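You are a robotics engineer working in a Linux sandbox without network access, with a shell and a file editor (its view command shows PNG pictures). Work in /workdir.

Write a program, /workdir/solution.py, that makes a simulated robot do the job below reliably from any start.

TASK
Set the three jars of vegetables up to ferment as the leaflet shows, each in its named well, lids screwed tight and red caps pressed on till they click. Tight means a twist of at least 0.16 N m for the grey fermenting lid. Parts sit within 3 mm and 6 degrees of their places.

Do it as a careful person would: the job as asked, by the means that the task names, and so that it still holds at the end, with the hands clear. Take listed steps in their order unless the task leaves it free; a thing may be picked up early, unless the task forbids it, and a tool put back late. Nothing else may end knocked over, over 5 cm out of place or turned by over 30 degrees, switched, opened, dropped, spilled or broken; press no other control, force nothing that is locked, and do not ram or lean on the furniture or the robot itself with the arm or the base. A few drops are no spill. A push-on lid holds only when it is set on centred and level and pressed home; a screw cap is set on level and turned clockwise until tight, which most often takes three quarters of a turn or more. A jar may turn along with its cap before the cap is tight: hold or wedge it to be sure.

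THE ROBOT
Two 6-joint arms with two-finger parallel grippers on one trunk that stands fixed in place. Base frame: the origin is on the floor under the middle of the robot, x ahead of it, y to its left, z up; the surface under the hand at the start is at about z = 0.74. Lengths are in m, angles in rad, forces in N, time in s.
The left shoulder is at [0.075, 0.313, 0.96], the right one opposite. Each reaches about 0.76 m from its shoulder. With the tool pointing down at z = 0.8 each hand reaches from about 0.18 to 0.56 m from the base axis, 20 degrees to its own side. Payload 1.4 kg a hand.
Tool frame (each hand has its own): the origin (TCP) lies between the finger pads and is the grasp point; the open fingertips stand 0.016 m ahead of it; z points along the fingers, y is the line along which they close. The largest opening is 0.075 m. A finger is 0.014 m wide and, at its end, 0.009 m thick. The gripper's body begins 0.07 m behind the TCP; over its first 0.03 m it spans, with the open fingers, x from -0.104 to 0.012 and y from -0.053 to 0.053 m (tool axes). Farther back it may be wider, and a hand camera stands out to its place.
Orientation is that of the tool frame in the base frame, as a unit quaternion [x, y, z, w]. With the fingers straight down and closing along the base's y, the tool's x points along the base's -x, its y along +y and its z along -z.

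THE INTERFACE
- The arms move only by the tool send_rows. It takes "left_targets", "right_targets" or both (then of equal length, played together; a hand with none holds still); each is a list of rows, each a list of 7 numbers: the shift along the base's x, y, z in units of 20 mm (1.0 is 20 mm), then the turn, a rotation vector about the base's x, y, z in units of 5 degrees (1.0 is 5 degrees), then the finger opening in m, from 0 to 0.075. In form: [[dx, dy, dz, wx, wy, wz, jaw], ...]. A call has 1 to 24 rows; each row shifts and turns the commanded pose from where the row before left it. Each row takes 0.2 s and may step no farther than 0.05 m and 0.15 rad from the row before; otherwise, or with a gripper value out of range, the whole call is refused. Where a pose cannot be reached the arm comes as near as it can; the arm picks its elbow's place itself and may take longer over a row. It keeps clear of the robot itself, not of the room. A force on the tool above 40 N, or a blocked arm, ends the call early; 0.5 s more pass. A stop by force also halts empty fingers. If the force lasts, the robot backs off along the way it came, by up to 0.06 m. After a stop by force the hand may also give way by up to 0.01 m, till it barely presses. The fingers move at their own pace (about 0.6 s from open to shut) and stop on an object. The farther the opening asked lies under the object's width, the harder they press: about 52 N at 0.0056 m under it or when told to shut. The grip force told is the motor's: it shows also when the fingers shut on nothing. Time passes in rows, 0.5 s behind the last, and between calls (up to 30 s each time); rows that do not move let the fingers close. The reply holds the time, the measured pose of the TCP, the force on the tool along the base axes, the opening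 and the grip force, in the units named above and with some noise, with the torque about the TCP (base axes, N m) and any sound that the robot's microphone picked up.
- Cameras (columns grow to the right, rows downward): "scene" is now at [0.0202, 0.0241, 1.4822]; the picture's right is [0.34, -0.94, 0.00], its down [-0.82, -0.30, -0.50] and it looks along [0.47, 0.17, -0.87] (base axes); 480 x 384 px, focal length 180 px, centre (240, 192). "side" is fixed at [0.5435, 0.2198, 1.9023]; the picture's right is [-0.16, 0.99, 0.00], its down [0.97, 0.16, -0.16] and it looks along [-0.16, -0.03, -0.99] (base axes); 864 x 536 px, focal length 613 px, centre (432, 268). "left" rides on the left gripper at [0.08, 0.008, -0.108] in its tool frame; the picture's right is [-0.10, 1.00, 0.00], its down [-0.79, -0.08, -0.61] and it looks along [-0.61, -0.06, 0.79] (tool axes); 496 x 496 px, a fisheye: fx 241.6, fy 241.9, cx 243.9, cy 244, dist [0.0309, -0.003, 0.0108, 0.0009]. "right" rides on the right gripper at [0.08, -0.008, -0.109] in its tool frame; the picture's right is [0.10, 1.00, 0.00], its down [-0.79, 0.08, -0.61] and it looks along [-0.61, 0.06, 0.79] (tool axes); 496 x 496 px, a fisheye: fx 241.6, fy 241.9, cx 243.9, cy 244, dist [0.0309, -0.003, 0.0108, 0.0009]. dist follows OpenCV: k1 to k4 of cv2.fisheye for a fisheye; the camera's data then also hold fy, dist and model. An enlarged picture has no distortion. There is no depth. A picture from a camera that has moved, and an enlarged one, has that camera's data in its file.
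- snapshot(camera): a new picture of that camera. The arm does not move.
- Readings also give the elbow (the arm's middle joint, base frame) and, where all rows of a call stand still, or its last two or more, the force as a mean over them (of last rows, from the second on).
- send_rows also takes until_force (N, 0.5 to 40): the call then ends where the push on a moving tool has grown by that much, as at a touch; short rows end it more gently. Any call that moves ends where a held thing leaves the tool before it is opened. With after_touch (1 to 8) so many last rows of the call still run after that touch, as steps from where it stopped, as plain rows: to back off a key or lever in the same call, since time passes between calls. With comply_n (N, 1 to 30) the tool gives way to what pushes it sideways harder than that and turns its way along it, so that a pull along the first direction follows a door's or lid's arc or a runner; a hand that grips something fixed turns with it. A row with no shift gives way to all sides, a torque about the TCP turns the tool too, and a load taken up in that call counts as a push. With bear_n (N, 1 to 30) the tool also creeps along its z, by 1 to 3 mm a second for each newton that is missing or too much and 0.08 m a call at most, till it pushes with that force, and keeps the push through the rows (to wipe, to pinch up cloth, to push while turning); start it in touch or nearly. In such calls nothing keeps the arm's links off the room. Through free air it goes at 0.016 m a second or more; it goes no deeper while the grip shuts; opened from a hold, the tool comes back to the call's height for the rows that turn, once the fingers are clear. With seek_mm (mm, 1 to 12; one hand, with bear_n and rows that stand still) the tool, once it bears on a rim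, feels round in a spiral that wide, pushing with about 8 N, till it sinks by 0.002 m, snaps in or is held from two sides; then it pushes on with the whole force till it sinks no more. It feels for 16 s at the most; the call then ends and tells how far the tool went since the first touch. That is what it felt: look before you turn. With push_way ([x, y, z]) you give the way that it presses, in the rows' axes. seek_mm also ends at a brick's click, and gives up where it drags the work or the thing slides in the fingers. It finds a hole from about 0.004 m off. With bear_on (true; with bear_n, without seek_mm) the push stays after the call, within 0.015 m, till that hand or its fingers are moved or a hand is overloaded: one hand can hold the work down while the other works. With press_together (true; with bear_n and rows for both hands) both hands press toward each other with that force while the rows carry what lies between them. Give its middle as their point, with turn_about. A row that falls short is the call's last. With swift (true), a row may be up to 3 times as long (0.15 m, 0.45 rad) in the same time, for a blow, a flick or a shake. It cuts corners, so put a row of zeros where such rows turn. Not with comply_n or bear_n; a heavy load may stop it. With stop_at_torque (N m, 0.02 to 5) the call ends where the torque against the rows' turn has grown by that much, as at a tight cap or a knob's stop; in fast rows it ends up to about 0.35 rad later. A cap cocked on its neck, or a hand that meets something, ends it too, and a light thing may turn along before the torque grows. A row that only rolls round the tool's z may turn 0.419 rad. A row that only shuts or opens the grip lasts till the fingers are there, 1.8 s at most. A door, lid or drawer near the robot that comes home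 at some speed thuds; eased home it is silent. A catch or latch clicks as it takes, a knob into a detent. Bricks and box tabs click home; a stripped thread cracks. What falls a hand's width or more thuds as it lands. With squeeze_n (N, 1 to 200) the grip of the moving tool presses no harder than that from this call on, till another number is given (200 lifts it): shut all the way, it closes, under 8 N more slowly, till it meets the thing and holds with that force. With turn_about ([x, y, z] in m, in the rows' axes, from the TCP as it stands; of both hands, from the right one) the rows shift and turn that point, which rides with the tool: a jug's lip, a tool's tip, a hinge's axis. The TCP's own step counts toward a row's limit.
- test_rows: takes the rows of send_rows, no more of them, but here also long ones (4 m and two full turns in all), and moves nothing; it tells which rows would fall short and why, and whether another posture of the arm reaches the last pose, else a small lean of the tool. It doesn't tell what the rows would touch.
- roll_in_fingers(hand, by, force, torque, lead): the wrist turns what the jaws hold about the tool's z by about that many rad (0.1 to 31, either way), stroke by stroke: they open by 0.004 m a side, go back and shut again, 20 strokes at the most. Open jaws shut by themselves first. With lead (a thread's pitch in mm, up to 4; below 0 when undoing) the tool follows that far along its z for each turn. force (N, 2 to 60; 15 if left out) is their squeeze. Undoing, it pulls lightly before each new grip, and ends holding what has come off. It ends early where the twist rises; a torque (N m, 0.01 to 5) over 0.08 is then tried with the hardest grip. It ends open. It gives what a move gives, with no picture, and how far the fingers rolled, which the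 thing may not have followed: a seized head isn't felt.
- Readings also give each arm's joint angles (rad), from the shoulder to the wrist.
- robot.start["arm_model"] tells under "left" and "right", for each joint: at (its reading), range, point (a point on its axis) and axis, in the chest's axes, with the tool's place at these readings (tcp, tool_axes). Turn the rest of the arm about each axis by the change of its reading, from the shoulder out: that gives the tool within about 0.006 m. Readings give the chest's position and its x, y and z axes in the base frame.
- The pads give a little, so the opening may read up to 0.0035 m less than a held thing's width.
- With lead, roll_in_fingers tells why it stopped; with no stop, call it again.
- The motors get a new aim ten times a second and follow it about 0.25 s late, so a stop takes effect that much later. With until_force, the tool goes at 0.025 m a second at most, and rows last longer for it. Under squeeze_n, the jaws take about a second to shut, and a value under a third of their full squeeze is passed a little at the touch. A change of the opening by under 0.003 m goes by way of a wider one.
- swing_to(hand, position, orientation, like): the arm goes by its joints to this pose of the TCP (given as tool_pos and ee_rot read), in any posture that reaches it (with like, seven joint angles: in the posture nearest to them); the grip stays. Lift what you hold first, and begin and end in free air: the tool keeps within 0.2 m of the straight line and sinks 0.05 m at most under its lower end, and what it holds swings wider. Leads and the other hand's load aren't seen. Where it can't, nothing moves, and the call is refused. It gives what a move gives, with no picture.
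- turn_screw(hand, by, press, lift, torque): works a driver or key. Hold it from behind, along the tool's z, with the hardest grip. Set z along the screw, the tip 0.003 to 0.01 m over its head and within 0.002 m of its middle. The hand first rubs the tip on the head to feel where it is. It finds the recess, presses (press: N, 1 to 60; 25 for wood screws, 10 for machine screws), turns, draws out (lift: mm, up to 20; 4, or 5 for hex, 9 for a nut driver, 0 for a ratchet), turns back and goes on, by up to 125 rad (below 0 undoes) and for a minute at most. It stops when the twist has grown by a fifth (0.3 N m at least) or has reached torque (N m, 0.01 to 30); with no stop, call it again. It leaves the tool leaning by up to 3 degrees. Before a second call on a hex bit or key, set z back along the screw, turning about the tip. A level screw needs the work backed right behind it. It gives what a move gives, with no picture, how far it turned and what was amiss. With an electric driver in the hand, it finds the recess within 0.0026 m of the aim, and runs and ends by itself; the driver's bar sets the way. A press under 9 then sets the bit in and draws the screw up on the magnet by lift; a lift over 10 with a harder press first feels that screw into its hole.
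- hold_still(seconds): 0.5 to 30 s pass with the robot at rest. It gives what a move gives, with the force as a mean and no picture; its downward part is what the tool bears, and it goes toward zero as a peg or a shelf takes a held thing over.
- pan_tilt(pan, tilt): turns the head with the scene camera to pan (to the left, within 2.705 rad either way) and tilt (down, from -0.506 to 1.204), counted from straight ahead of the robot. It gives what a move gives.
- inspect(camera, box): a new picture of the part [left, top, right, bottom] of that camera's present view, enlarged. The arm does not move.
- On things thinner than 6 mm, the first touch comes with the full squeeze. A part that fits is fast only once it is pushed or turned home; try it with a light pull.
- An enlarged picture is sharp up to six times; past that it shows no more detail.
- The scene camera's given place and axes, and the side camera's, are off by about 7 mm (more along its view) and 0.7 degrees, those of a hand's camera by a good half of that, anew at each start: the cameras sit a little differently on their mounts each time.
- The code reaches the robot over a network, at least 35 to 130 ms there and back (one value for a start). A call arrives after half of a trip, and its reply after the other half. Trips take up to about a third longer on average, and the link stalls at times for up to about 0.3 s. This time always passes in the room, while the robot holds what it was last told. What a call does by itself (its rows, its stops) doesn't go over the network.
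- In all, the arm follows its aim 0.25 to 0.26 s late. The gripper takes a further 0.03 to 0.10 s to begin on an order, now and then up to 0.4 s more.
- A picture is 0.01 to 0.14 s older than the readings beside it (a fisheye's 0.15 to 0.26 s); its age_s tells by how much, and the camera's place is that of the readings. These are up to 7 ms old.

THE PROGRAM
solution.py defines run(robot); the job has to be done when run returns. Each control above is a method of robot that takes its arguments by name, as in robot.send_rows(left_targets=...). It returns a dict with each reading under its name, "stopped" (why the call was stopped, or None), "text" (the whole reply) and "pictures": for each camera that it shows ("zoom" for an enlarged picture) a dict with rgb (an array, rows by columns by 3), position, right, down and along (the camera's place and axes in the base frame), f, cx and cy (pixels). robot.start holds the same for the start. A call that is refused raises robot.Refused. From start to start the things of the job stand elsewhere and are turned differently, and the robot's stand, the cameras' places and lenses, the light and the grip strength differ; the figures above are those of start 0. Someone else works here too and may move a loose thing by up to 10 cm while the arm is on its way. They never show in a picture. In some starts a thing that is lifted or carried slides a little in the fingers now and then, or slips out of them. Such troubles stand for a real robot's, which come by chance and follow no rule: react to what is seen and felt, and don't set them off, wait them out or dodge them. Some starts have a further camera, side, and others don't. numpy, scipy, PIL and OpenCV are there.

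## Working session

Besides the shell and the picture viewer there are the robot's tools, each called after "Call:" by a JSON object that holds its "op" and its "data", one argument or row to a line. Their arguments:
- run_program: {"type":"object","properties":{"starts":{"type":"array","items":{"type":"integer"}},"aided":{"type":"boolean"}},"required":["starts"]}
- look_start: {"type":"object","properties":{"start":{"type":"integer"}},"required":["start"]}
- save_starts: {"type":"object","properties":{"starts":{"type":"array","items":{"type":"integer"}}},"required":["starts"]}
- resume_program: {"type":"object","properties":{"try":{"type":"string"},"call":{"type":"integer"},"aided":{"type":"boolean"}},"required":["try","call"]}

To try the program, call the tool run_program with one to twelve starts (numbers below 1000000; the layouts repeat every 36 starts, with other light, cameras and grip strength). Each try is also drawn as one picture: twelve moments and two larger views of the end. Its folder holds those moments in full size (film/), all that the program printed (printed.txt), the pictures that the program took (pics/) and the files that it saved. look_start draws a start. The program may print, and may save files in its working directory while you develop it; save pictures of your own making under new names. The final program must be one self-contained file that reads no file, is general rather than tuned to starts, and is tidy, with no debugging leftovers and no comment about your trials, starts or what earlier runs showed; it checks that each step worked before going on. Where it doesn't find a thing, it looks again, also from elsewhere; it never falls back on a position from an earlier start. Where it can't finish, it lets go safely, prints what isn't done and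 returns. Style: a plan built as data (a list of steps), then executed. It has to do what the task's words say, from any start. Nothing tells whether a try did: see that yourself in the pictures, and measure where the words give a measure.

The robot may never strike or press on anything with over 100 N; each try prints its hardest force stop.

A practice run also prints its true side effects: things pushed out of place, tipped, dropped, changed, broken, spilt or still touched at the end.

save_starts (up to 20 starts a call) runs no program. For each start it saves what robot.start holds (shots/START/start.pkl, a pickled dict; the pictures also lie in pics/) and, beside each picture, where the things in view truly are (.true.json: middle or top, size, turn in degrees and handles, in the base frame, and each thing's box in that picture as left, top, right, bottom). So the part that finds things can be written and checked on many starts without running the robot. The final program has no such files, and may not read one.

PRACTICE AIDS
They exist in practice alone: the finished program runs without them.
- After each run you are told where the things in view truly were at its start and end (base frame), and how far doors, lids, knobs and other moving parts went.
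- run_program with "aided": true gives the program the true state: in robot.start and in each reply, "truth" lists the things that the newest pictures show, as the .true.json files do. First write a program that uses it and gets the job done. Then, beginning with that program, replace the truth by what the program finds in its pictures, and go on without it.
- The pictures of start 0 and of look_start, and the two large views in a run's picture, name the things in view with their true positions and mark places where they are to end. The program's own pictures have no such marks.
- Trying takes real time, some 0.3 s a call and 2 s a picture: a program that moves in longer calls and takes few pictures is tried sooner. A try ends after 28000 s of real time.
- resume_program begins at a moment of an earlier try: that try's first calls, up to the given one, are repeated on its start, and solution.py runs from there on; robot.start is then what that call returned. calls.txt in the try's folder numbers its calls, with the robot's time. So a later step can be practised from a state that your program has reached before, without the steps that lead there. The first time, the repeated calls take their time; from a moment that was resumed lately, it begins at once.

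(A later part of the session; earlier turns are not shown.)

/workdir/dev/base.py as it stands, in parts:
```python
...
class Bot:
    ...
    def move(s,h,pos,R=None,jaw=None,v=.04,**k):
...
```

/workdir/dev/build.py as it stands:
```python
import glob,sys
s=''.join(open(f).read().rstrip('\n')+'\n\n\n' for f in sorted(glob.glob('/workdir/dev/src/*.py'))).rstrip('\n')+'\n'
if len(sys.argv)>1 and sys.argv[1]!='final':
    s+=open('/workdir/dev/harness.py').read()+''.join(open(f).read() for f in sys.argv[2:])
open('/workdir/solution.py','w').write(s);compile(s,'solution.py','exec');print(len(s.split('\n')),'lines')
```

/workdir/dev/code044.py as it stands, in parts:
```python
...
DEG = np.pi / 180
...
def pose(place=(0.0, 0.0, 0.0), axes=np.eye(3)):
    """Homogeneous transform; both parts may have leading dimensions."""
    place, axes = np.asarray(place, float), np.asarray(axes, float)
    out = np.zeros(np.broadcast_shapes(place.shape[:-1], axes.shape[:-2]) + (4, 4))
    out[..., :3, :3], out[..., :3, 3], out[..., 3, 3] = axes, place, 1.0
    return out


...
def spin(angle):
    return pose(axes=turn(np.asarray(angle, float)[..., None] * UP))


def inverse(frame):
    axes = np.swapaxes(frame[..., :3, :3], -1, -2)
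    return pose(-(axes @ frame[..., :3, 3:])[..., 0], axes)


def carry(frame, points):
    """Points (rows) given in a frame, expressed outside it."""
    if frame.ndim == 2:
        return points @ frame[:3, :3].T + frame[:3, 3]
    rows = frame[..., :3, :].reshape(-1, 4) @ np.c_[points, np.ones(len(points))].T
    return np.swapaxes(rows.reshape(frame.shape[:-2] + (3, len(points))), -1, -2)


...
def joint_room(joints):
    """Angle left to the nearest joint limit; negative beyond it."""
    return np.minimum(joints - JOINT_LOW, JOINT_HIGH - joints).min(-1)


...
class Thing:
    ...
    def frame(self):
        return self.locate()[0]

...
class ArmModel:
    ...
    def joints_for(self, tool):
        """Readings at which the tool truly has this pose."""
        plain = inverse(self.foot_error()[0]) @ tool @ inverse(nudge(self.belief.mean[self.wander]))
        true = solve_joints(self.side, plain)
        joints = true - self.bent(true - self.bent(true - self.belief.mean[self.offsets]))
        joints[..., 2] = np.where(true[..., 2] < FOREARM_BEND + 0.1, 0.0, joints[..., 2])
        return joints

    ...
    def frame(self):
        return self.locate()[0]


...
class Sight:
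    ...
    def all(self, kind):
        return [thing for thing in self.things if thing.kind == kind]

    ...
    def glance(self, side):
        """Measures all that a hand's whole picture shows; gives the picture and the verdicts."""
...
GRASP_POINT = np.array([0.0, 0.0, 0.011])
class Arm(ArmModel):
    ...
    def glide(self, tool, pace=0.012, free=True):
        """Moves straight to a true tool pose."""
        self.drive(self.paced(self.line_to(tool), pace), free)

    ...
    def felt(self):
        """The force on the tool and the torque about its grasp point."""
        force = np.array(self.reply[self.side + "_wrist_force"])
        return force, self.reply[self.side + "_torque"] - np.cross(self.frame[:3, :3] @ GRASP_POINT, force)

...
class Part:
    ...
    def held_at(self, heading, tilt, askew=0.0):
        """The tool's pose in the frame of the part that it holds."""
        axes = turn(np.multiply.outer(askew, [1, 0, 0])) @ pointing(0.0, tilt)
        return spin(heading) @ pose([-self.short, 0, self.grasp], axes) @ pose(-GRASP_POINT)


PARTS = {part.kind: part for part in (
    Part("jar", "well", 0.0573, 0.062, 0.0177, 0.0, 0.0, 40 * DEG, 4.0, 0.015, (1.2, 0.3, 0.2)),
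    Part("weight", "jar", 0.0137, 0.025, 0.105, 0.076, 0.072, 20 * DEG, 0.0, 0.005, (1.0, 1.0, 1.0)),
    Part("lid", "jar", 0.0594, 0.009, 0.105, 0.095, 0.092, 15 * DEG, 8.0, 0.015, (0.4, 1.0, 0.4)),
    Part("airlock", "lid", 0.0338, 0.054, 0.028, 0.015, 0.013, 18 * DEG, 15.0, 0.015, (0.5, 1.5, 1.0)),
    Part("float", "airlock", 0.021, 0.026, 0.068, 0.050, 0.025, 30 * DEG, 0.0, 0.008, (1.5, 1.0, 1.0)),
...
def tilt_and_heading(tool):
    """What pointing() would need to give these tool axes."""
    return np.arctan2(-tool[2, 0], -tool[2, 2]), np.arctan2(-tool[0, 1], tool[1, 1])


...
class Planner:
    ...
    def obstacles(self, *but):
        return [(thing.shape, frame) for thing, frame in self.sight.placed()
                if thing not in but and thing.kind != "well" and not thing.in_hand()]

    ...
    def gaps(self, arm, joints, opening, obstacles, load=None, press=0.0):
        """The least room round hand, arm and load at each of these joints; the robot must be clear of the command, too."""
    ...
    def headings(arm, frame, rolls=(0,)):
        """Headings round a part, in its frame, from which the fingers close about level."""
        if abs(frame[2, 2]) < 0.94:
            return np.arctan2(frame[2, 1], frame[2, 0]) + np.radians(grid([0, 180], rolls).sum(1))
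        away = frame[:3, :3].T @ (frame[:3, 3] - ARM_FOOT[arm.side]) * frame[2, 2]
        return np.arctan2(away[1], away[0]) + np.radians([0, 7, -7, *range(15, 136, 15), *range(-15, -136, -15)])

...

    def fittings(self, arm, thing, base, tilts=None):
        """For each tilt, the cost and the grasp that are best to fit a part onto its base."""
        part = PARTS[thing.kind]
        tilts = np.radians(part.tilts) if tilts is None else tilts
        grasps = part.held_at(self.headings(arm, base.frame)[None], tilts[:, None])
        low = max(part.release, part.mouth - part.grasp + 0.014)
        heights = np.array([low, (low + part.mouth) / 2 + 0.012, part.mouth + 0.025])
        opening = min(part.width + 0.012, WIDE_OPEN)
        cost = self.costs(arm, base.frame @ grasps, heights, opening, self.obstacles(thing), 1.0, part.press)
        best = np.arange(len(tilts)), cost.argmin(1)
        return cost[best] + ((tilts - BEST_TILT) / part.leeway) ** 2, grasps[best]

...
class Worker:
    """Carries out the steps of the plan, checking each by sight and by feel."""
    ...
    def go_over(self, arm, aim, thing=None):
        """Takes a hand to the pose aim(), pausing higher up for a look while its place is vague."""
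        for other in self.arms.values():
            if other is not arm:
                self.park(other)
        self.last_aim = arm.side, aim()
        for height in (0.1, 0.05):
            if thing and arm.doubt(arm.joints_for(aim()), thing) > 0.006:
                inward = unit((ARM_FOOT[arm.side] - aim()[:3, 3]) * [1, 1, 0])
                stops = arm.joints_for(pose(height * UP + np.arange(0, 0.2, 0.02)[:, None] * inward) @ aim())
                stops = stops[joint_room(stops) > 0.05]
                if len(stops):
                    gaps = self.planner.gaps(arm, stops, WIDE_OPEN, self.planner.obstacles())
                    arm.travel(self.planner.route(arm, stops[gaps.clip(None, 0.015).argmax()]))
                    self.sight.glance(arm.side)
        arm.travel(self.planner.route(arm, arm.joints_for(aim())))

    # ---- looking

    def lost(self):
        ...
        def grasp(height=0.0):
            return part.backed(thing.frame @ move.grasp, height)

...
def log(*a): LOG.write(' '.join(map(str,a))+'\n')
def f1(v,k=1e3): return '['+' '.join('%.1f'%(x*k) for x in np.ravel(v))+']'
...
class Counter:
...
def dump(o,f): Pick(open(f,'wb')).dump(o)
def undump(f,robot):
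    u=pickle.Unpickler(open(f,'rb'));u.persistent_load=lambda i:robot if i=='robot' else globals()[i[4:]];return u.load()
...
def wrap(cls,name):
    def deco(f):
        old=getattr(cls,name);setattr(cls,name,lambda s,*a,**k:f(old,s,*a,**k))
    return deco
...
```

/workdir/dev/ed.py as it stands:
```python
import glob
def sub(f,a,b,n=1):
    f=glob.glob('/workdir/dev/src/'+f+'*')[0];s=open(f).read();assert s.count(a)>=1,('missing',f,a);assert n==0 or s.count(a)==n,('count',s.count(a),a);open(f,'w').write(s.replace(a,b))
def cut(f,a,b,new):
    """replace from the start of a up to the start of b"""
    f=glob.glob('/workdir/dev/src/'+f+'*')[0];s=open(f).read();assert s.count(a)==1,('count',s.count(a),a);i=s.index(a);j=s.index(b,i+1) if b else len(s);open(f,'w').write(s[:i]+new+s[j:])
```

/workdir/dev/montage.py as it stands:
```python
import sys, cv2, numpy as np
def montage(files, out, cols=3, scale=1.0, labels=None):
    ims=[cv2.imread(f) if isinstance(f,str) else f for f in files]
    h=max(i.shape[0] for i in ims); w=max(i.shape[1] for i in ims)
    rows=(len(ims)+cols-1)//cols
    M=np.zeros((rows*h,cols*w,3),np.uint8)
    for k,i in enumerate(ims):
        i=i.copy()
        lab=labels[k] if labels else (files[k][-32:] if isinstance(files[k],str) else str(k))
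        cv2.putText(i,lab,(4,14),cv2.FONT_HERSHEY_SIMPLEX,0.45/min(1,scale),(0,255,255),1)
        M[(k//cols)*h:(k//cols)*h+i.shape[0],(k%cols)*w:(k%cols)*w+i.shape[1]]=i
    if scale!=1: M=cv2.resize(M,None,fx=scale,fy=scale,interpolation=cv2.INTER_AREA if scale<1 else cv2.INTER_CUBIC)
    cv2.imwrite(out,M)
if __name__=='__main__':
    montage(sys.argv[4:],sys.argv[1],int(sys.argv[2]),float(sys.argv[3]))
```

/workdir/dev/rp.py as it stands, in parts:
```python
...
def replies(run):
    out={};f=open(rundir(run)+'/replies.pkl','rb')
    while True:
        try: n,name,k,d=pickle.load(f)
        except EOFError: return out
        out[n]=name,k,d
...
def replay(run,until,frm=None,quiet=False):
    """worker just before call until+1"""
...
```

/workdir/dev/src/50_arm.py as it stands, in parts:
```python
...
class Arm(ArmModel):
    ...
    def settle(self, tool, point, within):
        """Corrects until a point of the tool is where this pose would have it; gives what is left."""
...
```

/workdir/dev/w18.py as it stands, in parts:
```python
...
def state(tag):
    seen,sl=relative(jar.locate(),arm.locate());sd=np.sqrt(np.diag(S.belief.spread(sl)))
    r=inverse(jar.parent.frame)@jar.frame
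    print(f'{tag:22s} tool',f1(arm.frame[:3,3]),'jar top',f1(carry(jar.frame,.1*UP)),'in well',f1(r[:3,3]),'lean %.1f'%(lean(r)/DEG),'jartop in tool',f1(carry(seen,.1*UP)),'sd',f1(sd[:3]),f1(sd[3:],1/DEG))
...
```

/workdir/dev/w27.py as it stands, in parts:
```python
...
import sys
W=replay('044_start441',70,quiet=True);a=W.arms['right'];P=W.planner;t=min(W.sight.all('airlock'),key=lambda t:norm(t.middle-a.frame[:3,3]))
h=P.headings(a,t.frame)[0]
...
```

```bash
cd /workdir && cat > solution.py <<'EOF'
import numpy as np
def run(robot):
    for jaw in (0.0,):
        r = robot.send_rows(right_targets=[[0, 0, 0, 0, 0, 0, jaw]]*2)
        print(jaw, r["right_grip_width"], r["right_finger_force"], r["right_tool_pos"], r["right_wrist_force"], r["text"][-300:])
        robot.snapshot(camera="right")
        robot.hold_still(seconds=0.5)
        robot.snapshot(camera="right")
        robot.hold_still(seconds=0.5)
        robot.snapshot(camera="right")
EOF
cd dev; python - <<'EOF'
from rp import *
R=replies('044_start441')
for n in (70,71): print(R[n][1],R[n][2]['text'][:700])
EOF
```

```text
{'right_targets': [[0.0116242, 0.0392778, -0.0204994, -0.0131487, -0.0225753, -0.0023797, 0.0538], [0.0, 0.0, 0.0, 0.0, 0.0, 0.0, 0.0538]]} clock: 127.7
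left_tool_pos: [0.1002, 0.6245, 1.0236]
left_ee_rot: [-0.657, 0.741, 0.091, 0.105]
left_wrist_force: [-0.2, 0.5, -0.1]
left_torque: [0.02, 0.02, -0.03]
left_grip_width: 0.075
left_finger_force: 0.0
left_joint angles: [-1.449, 0.133, 0.0, 1.499, 1.23, 1.569, 0.003]
left_elbow: [0.0656, 0.3528, 1.2217]
right_tool_pos: [0.7842, -0.1879, 0.8139]
right_ee_rot: [-0.059, 0.822, 0.063, 0.563]
right_wrist_force: [-3.0, -0.5, 0.9]
right_torque: [-0.01, 0.0, 0.02]
right_grip_width: 0.0537
right_finger_force: 0.1
right_joint angles: [0.143, 1.4, 0.0, 0.667, -0.131, 1.534, 0.026]
right_elbow: [0.3382, -0.2611, 1.0081]
right joints allow a turn about the tool's z of: [1.92, -2.094]
chest posi
{'right_targets': [[0.0, 0.0, 0.0, 0.0, 0.0, 0.0, 0.0]]} clock: 129.1
left_tool_pos: [0.1002, 0.6245, 1.0236]
left_ee_rot: [-0.657, 0.741, 0.091, 0.105]
left_wrist_force: [0.6, 0.7, -0.2]
left_mean force: [0.08, -0.12, 0.1]
left_torque: [0.01, -0.01, 0.0]
left_grip_width: 0.075
left_finger_force: 0.0
left_joint angles: [-1.449, 0.133, 0.0, 1.499, 1.23, 1.569, 0.003]
left_elbow: [0.0656, 0.3528, 1.2217]
right_tool_pos: [0.7844, -0.1888, 0.8142]
right_ee_rot: [-0.059, 0.821, 0.063, 0.564]
right_wrist_force: [-1.3, 0.6, 0.1]
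right_mean force: [-1.01, -0.2, -0.12]
right_torque: [0.02, 0.02, 0.01]
right_grip_width: 0.0
right_finger_force: 37.1
right_joint angles: [0.141, 1.4, 0.0, 0.667, -0.131, 1.532, 0.026]
right_elbow: [0.3382, -0.2611, 1.0081]
righ
```

Call:
{"op": "resume_program", "data": {
  "try": "044_start441",
  "call": 70
}}

```text
start 441: the program ran to its end; ended at 131 s after 6 calls; force stops 0; side effects: ferment lock1 is still touched; picture: runs/046_start441/film.png
truly, at the start (base frame, m): fermenting jar stand middle [0.482, 0.117, 0.754], turned -89.0 degrees; kraut jar middle [0.748, 0.387, 0.792], turned 84.0 degrees; stoneware weight middle [0.388, 0.282, 0.755], turned 90.0 degrees; clear airlock middle [0.607, 0.147, 0.774], turned -28.0 degrees; yellow airlock float middle [0.576, 0.096, 0.755], turned 84.0 degrees; beet jar middle [0.536, 0.366, 0.792], turned -84.0 degrees; stoneware weight middle [0.579, 0.275, 0.755], turned -59.0 degrees; clear airlock middle [0.797, -0.182, 0.774], turned -80.0 degrees; yellow airlock float middle [0.527, -0.22, 0.755], turned 117.0 degrees; carrot jar middle [0.632, 0.375, 0.792], turned 86.0 degrees; stoneware weight middle [0.419, 0.592, 0.755], turned -129.0 degrees; clear airlock middle [0.578, -0.399, 0.774], turned 151.0 degrees; yellow airlock float middle [0.392, -0.327, 0.755], turned 135.0 degrees; grey fermenting lid middle [0.518, 0.586, 0.754], turned 103.0 degrees; red airlock cap middle [0.733, -0.185, 0.746], turned 105.0 degrees; grey fermenting lid middle [0.476, -0.14, 0.754], turned -14.0 degrees
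truly, at the end (base frame, m): fermenting jar stand middle [0.482, 0.117, 0.754], turned -89.0 degrees; kraut jar middle [0.513, 0.479, 0.792], turned 83.0 degrees; stoneware weight middle [0.388, 0.282, 0.755], turned 90.0 degrees; clear airlock middle [0.607, 0.147, 0.774], turned -28.0 degrees; yellow airlock float middle [0.576, 0.096, 0.755], turned 84.0 degrees; beet jar middle [0.536, 0.366, 0.792], turned -84.0 degrees; stoneware weight middle [0.579, 0.275, 0.755], turned -59.0 degrees; clear airlock middle [0.8, -0.183, 0.774], turned -65.0 degrees; yellow airlock float middle [0.527, -0.22, 0.755], turned 117.0 degrees; carrot jar middle [0.632, 0.375, 0.792], turned 86.0 degrees; stoneware weight middle [0.419, 0.592, 0.755], turned -129.0 degrees; clear airlock middle [0.578, -0.399, 0.774], turned 151.0 degrees; yellow airlock float middle [0.392, -0.327, 0.755], turned 135.0 degrees; grey fermenting lid middle [0.518, 0.586, 0.754], turned 103.0 degrees; red airlock cap middle [0.408, -0.087, 0.746], turned 127.0 degrees; grey fermenting lid middle [0.476, -0.14, 0.754], turned -14.0 degrees
0.0 0.0316 53.0 [0.7843, -0.1888, 0.8145] [-1.8, 0.6, 0.8] 
right_joint angles: [0.141, 1.398, 0.0, 0.668, -0.133, 1.532, 0.028]
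right_elbow: [0.3362, -0.2597, 1.0044]
right joints allow a turn about the tool's z of: [1.92, -2.094]
chest position: [-0.0, 0.0, 0.96]
chest axes: [[1.0, 0.0, 0.0], [0.0, 1.0, 0.0], [0.0, 0.0, 1.0]]
head pan, tilt: [0.25, 0.901]
```

```bash
cd /workdir && sed -i 's/\]\]\*2)/]])/' solution.py && cat solution.py && cat runs/046_start441/calls.txt | tail -8
```

```text
import numpy as np
def run(robot):
    for jaw in (0.0,):
        r = robot.send_rows(right_targets=[[0, 0, 0, 0, 0, 0, jaw]])
        print(jaw, r["right_grip_width"], r["right_finger_force"], r["right_tool_pos"], r["right_wrist_force"], r["text"][-300:])
        robot.snapshot(camera="right")
        robot.hold_still(seconds=0.5)
        robot.snapshot(camera="right")
        robot.hold_still(seconds=0.5)
        robot.snapshot(camera="right")
69 126.7 s send_rows
70 126.9 s send_rows
71 128.7 s send_rows
72 128.7 s snapshot
73 129.8 s hold_still
74 129.9 s snapshot
75 131.0 s hold_still
76 131.1 s snapshot
```

Call:
{"op": "resume_program", "data": {
  "try": "044_start441",
  "call": 70
}}

```text
start 441: the program ran to its end; ended at 131 s after 6 calls; force stops 0; side effects: ferment lock1 is still touched; picture: runs/047_start441/film.png
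truly, at the start (base frame, m): fermenting jar stand middle [0.482, 0.117, 0.754], turned -89.0 degrees; kraut jar middle [0.748, 0.387, 0.792], turned 84.0 degrees; stoneware weight middle [0.388, 0.282, 0.755], turned 90.0 degrees; clear airlock middle [0.607, 0.147, 0.774], turned -28.0 degrees; yellow airlock float middle [0.576, 0.096, 0.755], turned 84.0 degrees; beet jar middle [0.536, 0.366, 0.792], turned -84.0 degrees; stoneware weight middle [0.579, 0.275, 0.755], turned -59.0 degrees; clear airlock middle [0.797, -0.182, 0.774], turned -80.0 degrees; yellow airlock float middle [0.527, -0.22, 0.755], turned 117.0 degrees; carrot jar middle [0.632, 0.375, 0.792], turned 86.0 degrees; stoneware weight middle [0.419, 0.592, 0.755], turned -129.0 degrees; clear airlock middle [0.578, -0.399, 0.774], turned 151.0 degrees; yellow airlock float middle [0.392, -0.327, 0.755], turned 135.0 degrees; grey fermenting lid middle [0.518, 0.586, 0.754], turned 103.0 degrees; red airlock cap middle [0.733, -0.185, 0.746], turned 105.0 degrees; grey fermenting lid middle [0.476, -0.14, 0.754], turned -14.0 degrees
truly, at the end (base frame, m): fermenting jar stand middle [0.482, 0.117, 0.754], turned -89.0 degrees; kraut jar middle [0.513, 0.479, 0.792], turned 83.0 degrees; stoneware weight middle [0.388, 0.282, 0.755], turned 90.0 degrees; clear airlock middle [0.607, 0.147, 0.774], turned -28.0 degrees; yellow airlock float middle [0.576, 0.096, 0.755], turned 84.0 degrees; beet jar middle [0.536, 0.366, 0.792], turned -84.0 degrees; stoneware weight middle [0.579, 0.275, 0.755], turned -59.0 degrees; clear airlock middle [0.8, -0.183, 0.774], turned -65.0 degrees; yellow airlock float middle [0.527, -0.22, 0.755], turned 117.0 degrees; carrot jar middle [0.632,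 0.375, 0.792], turned 86.0 degrees; stoneware weight middle [0.419, 0.592, 0.755], turned -129.0 degrees; clear airlock middle [0.578, -0.399, 0.774], turned 151.0 degrees; yellow airlock float middle [0.392, -0.327, 0.755], turned 135.0 degrees; grey fermenting lid middle [0.518, 0.586, 0.754], turned 103.0 degrees; red airlock cap middle [0.408, -0.087, 0.746], turned 127.0 degrees; grey fermenting lid middle [0.476, -0.14, 0.754], turned -14.0 degrees
0.0 0.0316 53.0 [0.7843, -0.1888, 0.8145] [-1.9, 0.6, 0.8] 
right_joint angles: [0.141, 1.398, 0.0, 0.668, -0.133, 1.532, 0.028]
right_elbow: [0.3362, -0.2597, 1.0044]
right joints allow a turn about the tool's z of: [1.92, -2.094]
chest position: [-0.0, 0.0, 0.96]
chest axes: [[1.0, 0.0, 0.0], [0.0, 1.0, 0.0], [0.0, 0.0, 1.0]]
head pan, tilt: [0.25, 0.901]
```

```bash
cd /workdir && cat > /tmp/t.py <<'EOF'
import numpy as np
STEPS = MODE
def run(robot):
    def go(jaw, d=(0,0,0), n=1, **k):
        return robot.send_rows(right_targets=[[d[0]/20, d[1]/20, d[2]/20, 0, 0, 0, jaw]] + [[0]*6+[jaw]]*(n-1), **k)
    r = go(0.0538, (-BACK, 0, 0), 3)
    for k in range(12):
        o = []
        for jaw in STEPS:
            r = go(jaw); o.append((r["right_grip_width"], r["right_finger_force"]))
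        r = robot.hold_still(seconds=1.0)
        t = [x['centre'] for x in robot.snapshot(camera="right").get('truth', []) if 'clear' in x['name']]
        print(k, o, r["right_grip_width"], r["right_tool_pos"], t)
        if r["right_grip_width"] < 0.01: break
        go(0.0538)
        go(0.0538, (-1.0, 0, 0.2), 3)
EOF
sed -e 's/= MODE/= (0.0,)/; s/BACK/2/' /tmp/t.py > solution.py
```

```text
(no output)
```

Call:
{"op": "resume_program", "data": {
  "try": "044_start441",
  "call": 70,
  "aided": true
}}

```text
start 441: the program ran to its end; ended at 137 s after 9 calls; force stops 0; side effects: none; picture: runs/048_start441/film.png
truly, at the start (base frame, m): fermenting jar stand middle [0.482, 0.117, 0.754], turned -89.0 degrees; kraut jar middle [0.748, 0.387, 0.792], turned 84.0 degrees; stoneware weight middle [0.388, 0.282, 0.755], turned 90.0 degrees; clear airlock middle [0.607, 0.147, 0.774], turned -28.0 degrees; yellow airlock float middle [0.576, 0.096, 0.755], turned 84.0 degrees; beet jar middle [0.536, 0.366, 0.792], turned -84.0 degrees; stoneware weight middle [0.579, 0.275, 0.755], turned -59.0 degrees; clear airlock middle [0.797, -0.182, 0.774], turned -80.0 degrees; yellow airlock float middle [0.527, -0.22, 0.755], turned 117.0 degrees; carrot jar middle [0.632, 0.375, 0.792], turned 86.0 degrees; stoneware weight middle [0.419, 0.592, 0.755], turned -129.0 degrees; clear airlock middle [0.578, -0.399, 0.774], turned 151.0 degrees; yellow airlock float middle [0.392, -0.327, 0.755], turned 135.0 degrees; grey fermenting lid middle [0.518, 0.586, 0.754], turned 103.0 degrees; red airlock cap middle [0.733, -0.185, 0.746], turned 105.0 degrees; grey fermenting lid middle [0.476, -0.14, 0.754], turned -14.0 degrees
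truly, at the end (base frame, m): fermenting jar stand middle [0.482, 0.117, 0.754], turned -89.0 degrees; kraut jar middle [0.513, 0.479, 0.792], turned 83.0 degrees; stoneware weight middle [0.388, 0.282, 0.755], turned 90.0 degrees; clear airlock middle [0.607, 0.147, 0.774], turned -28.0 degrees; yellow airlock float middle [0.576, 0.096, 0.755], turned 84.0 degrees; beet jar middle [0.536, 0.366, 0.792], turned -84.0 degrees; stoneware weight middle [0.579, 0.275, 0.755], turned -59.0 degrees; clear airlock middle [0.841, -0.163, 0.757], turned -38.0 degrees; yellow airlock float middle [0.527, -0.22, 0.755], turned 117.0 degrees; carrot jar middle [0.632, 0.375, 0.792], turned 86.0 degrees; stoneware weight middle [0.419, 0.592, 0.755], turned -129.0 degrees; clear airlock middle [0.578, -0.399, 0.774], turned 151.0 degrees; yellow airlock float middle [0.392, -0.327, 0.755], turned 135.0 degrees; grey fermenting lid middle [0.518, 0.586, 0.754], turned 103.0 degrees; red airlock cap middle [0.408, -0.087, 0.746], turned 127.0 degrees; grey fermenting lid middle [0.476, -0.14, 0.754], turned -14.0 degrees
0 [(0.0304, 52.9)] 0.0304 [0.7806, -0.1895, 0.8106] [[0.607, 0.147, 0.774], [0.797, -0.183, 0.775], [0.578, -0.399, 0.774]]
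1 [(0.0, 37.8)] 0.0 [0.7802, -0.1895, 0.8114] [[0.607, 0.147, 0.774], [0.841, -0.163, 0.757], [0.578, -0.399, 0.774]]
```

```bash
cd /workdir && sed -e 's/= MODE/= (0.036, 0.031, 0.0)/; s/BACK/2/' /tmp/t.py > solution.py
```

```text
(no output)
```

Call:
{"op": "resume_program", "data": {
  "try": "044_start441",
  "call": 70,
  "aided": true
}}

```text
start 441: the program ran to its end; ended at 140 s after 13 calls; force stops 0; side effects: none; picture: runs/049_start441/film.png
truly, at the start (base frame, m): fermenting jar stand middle [0.482, 0.117, 0.754], turned -89.0 degrees; kraut jar middle [0.748, 0.387, 0.792], turned 84.0 degrees; stoneware weight middle [0.388, 0.282, 0.755], turned 90.0 degrees; clear airlock middle [0.607, 0.147, 0.774], turned -28.0 degrees; yellow airlock float middle [0.576, 0.096, 0.755], turned 84.0 degrees; beet jar middle [0.536, 0.366, 0.792], turned -84.0 degrees; stoneware weight middle [0.579, 0.275, 0.755], turned -59.0 degrees; clear airlock middle [0.797, -0.182, 0.774], turned -80.0 degrees; yellow airlock float middle [0.527, -0.22, 0.755], turned 117.0 degrees; carrot jar middle [0.632, 0.375, 0.792], turned 86.0 degrees; stoneware weight middle [0.419, 0.592, 0.755], turned -129.0 degrees; clear airlock middle [0.578, -0.399, 0.774], turned 151.0 degrees; yellow airlock float middle [0.392, -0.327, 0.755], turned 135.0 degrees; grey fermenting lid middle [0.518, 0.586, 0.754], turned 103.0 degrees; red airlock cap middle [0.733, -0.185, 0.746], turned 105.0 degrees; grey fermenting lid middle [0.476, -0.14, 0.754], turned -14.0 degrees
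truly, at the end (base frame, m): fermenting jar stand middle [0.482, 0.117, 0.754], turned -89.0 degrees; kraut jar middle [0.513, 0.479, 0.792], turned 83.0 degrees; stoneware weight middle [0.388, 0.282, 0.755], turned 90.0 degrees; clear airlock middle [0.607, 0.147, 0.774], turned -28.0 degrees; yellow airlock float middle [0.576, 0.096, 0.755], turned 84.0 degrees; beet jar middle [0.536, 0.366, 0.792], turned -84.0 degrees; stoneware weight middle [0.579, 0.275, 0.755], turned -59.0 degrees; clear airlock middle [0.853, -0.175, 0.757], turned -83.0 degrees; yellow airlock float middle [0.527, -0.22, 0.755], turned 117.0 degrees; carrot jar middle [0.632, 0.375, 0.792], turned 86.0 degrees; stoneware weight middle [0.419, 0.592, 0.755], turned -129.0 degrees; clear airlock middle [0.578, -0.399, 0.774], turned 151.0 degrees; yellow airlock float middle [0.392, -0.327, 0.755], turned 135.0 degrees; grey fermenting lid middle [0.518, 0.586, 0.754], turned 103.0 degrees; red airlock cap middle [0.408, -0.087, 0.746], turned 127.0 degrees; grey fermenting lid middle [0.476, -0.14, 0.754], turned -14.0 degrees
0 [(0.0357, 0.0), (0.0321, 8.6), (0.0307, 45.5)] 0.0307 [0.7819, -0.1889, 0.8137] [[0.607, 0.147, 0.774], [0.799, -0.182, 0.778], [0.578, -0.399, 0.774]]
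1 [(0.0356, 0.1), (0.0306, 0.1), (0.0, 40.5)] 0.0 [0.7821, -0.1896, 0.8142] [[0.607, 0.147, 0.774], [0.853, -0.175, 0.757], [0.578, -0.399, 0.774]]
```

```bash
cd /workdir/dev && cat > mk.py <<'EOF'
from rp import *
import sys
W=replay(sys.argv[1],int(sys.argv[2]),quiet=True);dump((W,None),'/workdir/dev/state.pkl')
EOF
CODE=code044.py python mk.py 044_start441 70 && cat > probe.py <<'EOF'

def run(robot):
    global LOG
    LOG=open('log.txt','w',buffering=1);os.makedirs('ov',exist_ok=True)
    W,_=undump('/workdir/dev/state.pkl',Counter(robot));a=W.arms['right'];P=W.planner
    t=min(W.sight.all('airlock'),key=lambda t:norm(t.middle-a.frame[:3,3]));h=P.headings(a,t.frame)[0]
    for tilt in (69,70,71,72,73,74,75,76,77):
        part=replace(PARTS['airlock'],grasp=.066,short=.003)
        T=t.frame@part.held_at(h,tilt*DEG)
        try: a.glide(T,.006,free=False)
        except Trouble as e: log(e)
        R=spin(-h)@inverse(t.frame)@a.frame
        r=W.robot.snapshot(camera='scene')
        log(tilt,'got %.1f'%(tilt_and_heading(R)[0]/DEG),f1(carry(R,GRASP_POINT)),'gap %.1f'%(1e3*P.gaps(a,a.joints[None],.054,P.obstacles(t))[0]),'T',f1(a.felt()[1],100),[(x['centre'],x['yaw']) for x in r['truth'] if 'rack' in x['name']])
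EOF
python build.py dev probe.py
```

```text
2732 lines
```

Call:
{"op": "resume_program", "data": {
  "try": "044_start441",
  "call": 70,
  "aided": true
}}

```text
start 441: the program ran to its end; ended at 145 s after 18 calls; force stops 0; side effects: ferment block is still touched; picture: runs/050_start441/film.png
truly, at the start (base frame, m): fermenting jar stand middle [0.482, 0.117, 0.754], turned -89.0 degrees; kraut jar middle [0.748, 0.387, 0.792], turned 84.0 degrees; stoneware weight middle [0.388, 0.282, 0.755], turned 90.0 degrees; clear airlock middle [0.607, 0.147, 0.774], turned -28.0 degrees; yellow airlock float middle [0.576, 0.096, 0.755], turned 84.0 degrees; beet jar middle [0.536, 0.366, 0.792], turned -84.0 degrees; stoneware weight middle [0.579, 0.275, 0.755], turned -59.0 degrees; clear airlock middle [0.797, -0.182, 0.774], turned -80.0 degrees; yellow airlock float middle [0.527, -0.22, 0.755], turned 117.0 degrees; carrot jar middle [0.632, 0.375, 0.792], turned 86.0 degrees; stoneware weight middle [0.419, 0.592, 0.755], turned -129.0 degrees; clear airlock middle [0.578, -0.399, 0.774], turned 151.0 degrees; yellow airlock float middle [0.392, -0.327, 0.755], turned 135.0 degrees; grey fermenting lid middle [0.518, 0.586, 0.754], turned 103.0 degrees; red airlock cap middle [0.733, -0.185, 0.746], turned 105.0 degrees; grey fermenting lid middle [0.476, -0.14, 0.754], turned -14.0 degrees
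truly, at the end (base frame, m): fermenting jar stand middle [0.482, 0.117, 0.754], turned -89.0 degrees; kraut jar middle [0.513, 0.479, 0.792], turned 83.0 degrees; stoneware weight middle [0.388, 0.282, 0.755], turned 90.0 degrees; clear airlock middle [0.607, 0.147, 0.774], turned -28.0 degrees; yellow airlock float middle [0.576, 0.096, 0.755], turned 84.0 degrees; beet jar middle [0.536, 0.366, 0.792], turned -84.0 degrees; stoneware weight middle [0.579, 0.275, 0.755], turned -59.0 degrees; clear airlock middle [0.851, -0.163, 0.757], turned -87.0 degrees; yellow airlock float middle [0.527, -0.22, 0.755], turned 117.0 degrees; carrot jar middle [0.632, 0.375, 0.792], turned 86.0 degrees; stoneware weight middle [0.419, 0.592, 0.755], turned -129.0 degrees; clear airlock middle [0.578, -0.399, 0.774], turned 151.0 degrees; yellow airlock float middle [0.392, -0.327, 0.755], turned 135.0 degrees; grey fermenting lid middle [0.518, 0.586, 0.754], turned 103.0 degrees; red airlock cap middle [0.408, -0.087, 0.746], turned 127.0 degrees; grey fermenting lid middle [0.476, -0.14, 0.754], turned -14.0 degrees
```

```bash
cd /workdir && cat $(ls -d runs/* | tail -1)/log.txt | cut -c1-200
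```

```text
  drv 1 r n5 at[786.0 -184.2 811.5] miss[0.2 -0.3 1.5] F[-6.6 -0.2 0.3] Tz -0.01 w 0.0 p0 
69 got 69.3 [-2.8 -0.4 67.6] gap 2.5 T [-3.0 -5.3 -0.9] []
  drv 3 r n5 at[786.1 -183.9 814.1] miss[0.4 -0.1 4.2] F[0.0 -0.2 0.6] Tz 0.03 w 0.0 p0 
70 got 70.0 [-2.6 -0.2 70.2] gap 3.3 T [3.0 1.6 3.2] []
  drv 5 r n6 at[785.9 -183.6 814.4] miss[0.3 0.2 4.7] F[2.4 0.2 4.3] Tz -0.09 w 0.0 p0 
71 got 71.0 [-2.6 0.1 70.7] gap 1.0 T [-16.8 90.3 -8.8] []
  drv 7 r n5 at[787.4 -184.8 817.1] miss[1.8 -1.0 7.6] F[1.8 0.5 8.5] Tz -0.07 w 0.0 p0 
72 got 72.5 [-1.3 -1.3 73.7] gap 0.0 T [-31.6 179.4 -7.2] []
  drv 9 r n5 at[787.7 -182.4 820.1] miss[2.2 1.5 10.8] F[-5.0 -1.5 9.9] Tz 0.01 w 0.0 p0 
73 got 74.2 [-0.5 1.1 77.0] gap -1.0 T [-29.2 174.8 0.7] []
  drv 11 r n5 at[791.0 -183.9 824.3] miss[5.6 -0.2 15.3] F[-0.3 -0.1 11.8] Tz -0.10 w 0.0 p0 
74 got 76.0 [2.6 -0.9 81.6] gap -1.3 T [-34.9 242.4 -9.9] []
  drv 13 r n5 at[790.7 -181.4 829.1] miss[5.3 2.3 20.2] F[-3.1 0.4 14.3] Tz -0.01 w 0.0 p0 
75 got 78.2 [2.8 1.6 86.8] gap -1.9 T [-42.5 254.5 -1.0] []
  drv 15 r n6 at[791.6 -182.8 831.4] miss[6.2 0.9 22.7] F[-7.7 -1.1 15.1] Tz -0.02 w 0.0 p0 
76 got 79.3 [3.5 0.0 89.3] gap -2.1 T [-41.3 243.5 -2.1] []
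  drv 17 r n6 at[792.1 -182.8 835.4] miss[6.7 0.9 26.9] F[-2.7 0.3 17.3] Tz -0.02 w 0.0 p0 
77 got 81.1 [4.0 -0.0 93.6] gap -2.1 T [-50.0 313.1 -1.8] []
```

```bash
cd /workdir/dev && cat > /tmp/e.py <<'EOF'
from ed import *
sub("60", '''    def fittings(self, arm, thing, base, tilts=None):
''', '''    def deepened(self, move):
        """A grasp with the very tips, moved on toward the part's axis as far as the arm will stretch and there is room."""
        grasps = pose(np.linspace(0, -1, 13)[:, None] * carry(move.grasp, GRASP_POINT) * [1, 1, 0]) @ move.grasp
        joints = move.arm.joints_for(move.thing.frame @ grasps[1:])
        gaps = self.gaps(move.arm, joints, move.part.opening, self.obstacles(move.thing))
        return grasps[((joint_room(joints) > -0.025) & (gaps > MM)).cumprod().sum()]

    def fittings(self, arm, thing, base, tilts=None):
''')
sub("70", '''            self.sight.glance(arm.side)
        arm.settle(grasp(part.hover), GRASP_POINT, 3 * MM)
''', '''            self.sight.glance(arm.side)
        if part.short > 0:
            move.grasp = self.planner.deepened(move)
        arm.settle(grasp(part.hover), GRASP_POINT, 3 * MM)
''')
EOF
PYTHONPATH=.:$PYTHONPATH python /tmp/e.py; cat > roomonly.py <<'EOF'

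PLAN_FILTER=lambda p:p[:2]
@wrap(Planner,'deepened')
def _(old,s,m):
    g=old(s,m);log('  DEEPER %.1f'%(norm((g-m.grasp)[:3,3])*1e3),'room %.3f'%joint_room(m.arm.joints_for(m.thing.frame@g)));return g
_tu=Worker.take_up
def _tu2(arm,thing,part):
    T=inverse(thing.frame)@arm.frame;R=spin(-tilt_and_heading(T)[1])@T;log('  PINCH',f1(carry(R,GRASP_POINT)),'room %.3f'%joint_room(arm.joints));_tu(arm,thing,part)
Worker.take_up=staticmethod(_tu2)
EOF
python build.py dev roomonly.py; for r in ../runs/0{39,40,41,43,44}_*; do echo $(basename $r) $(( ${r##*start} % 36 )) $(grep -E "^PICK.*short 0.00[56]" $r/log.txt | awk '{print $2}' | tr '\n' ' '); done | awk 'NF>2'
```

```text
2736 lines
039_start369 9 jar airlock
039_start372 12 lid
039_start375 15 jar
039_start385 25 float
040_start405 9 jar airlock
040_start408 12 lid
040_start411 15 jar
041_start409 13 lid
043_start421 25 float
044_start441 9 jar airlock
044_start444 12 lid
044_start447 15 jar
```

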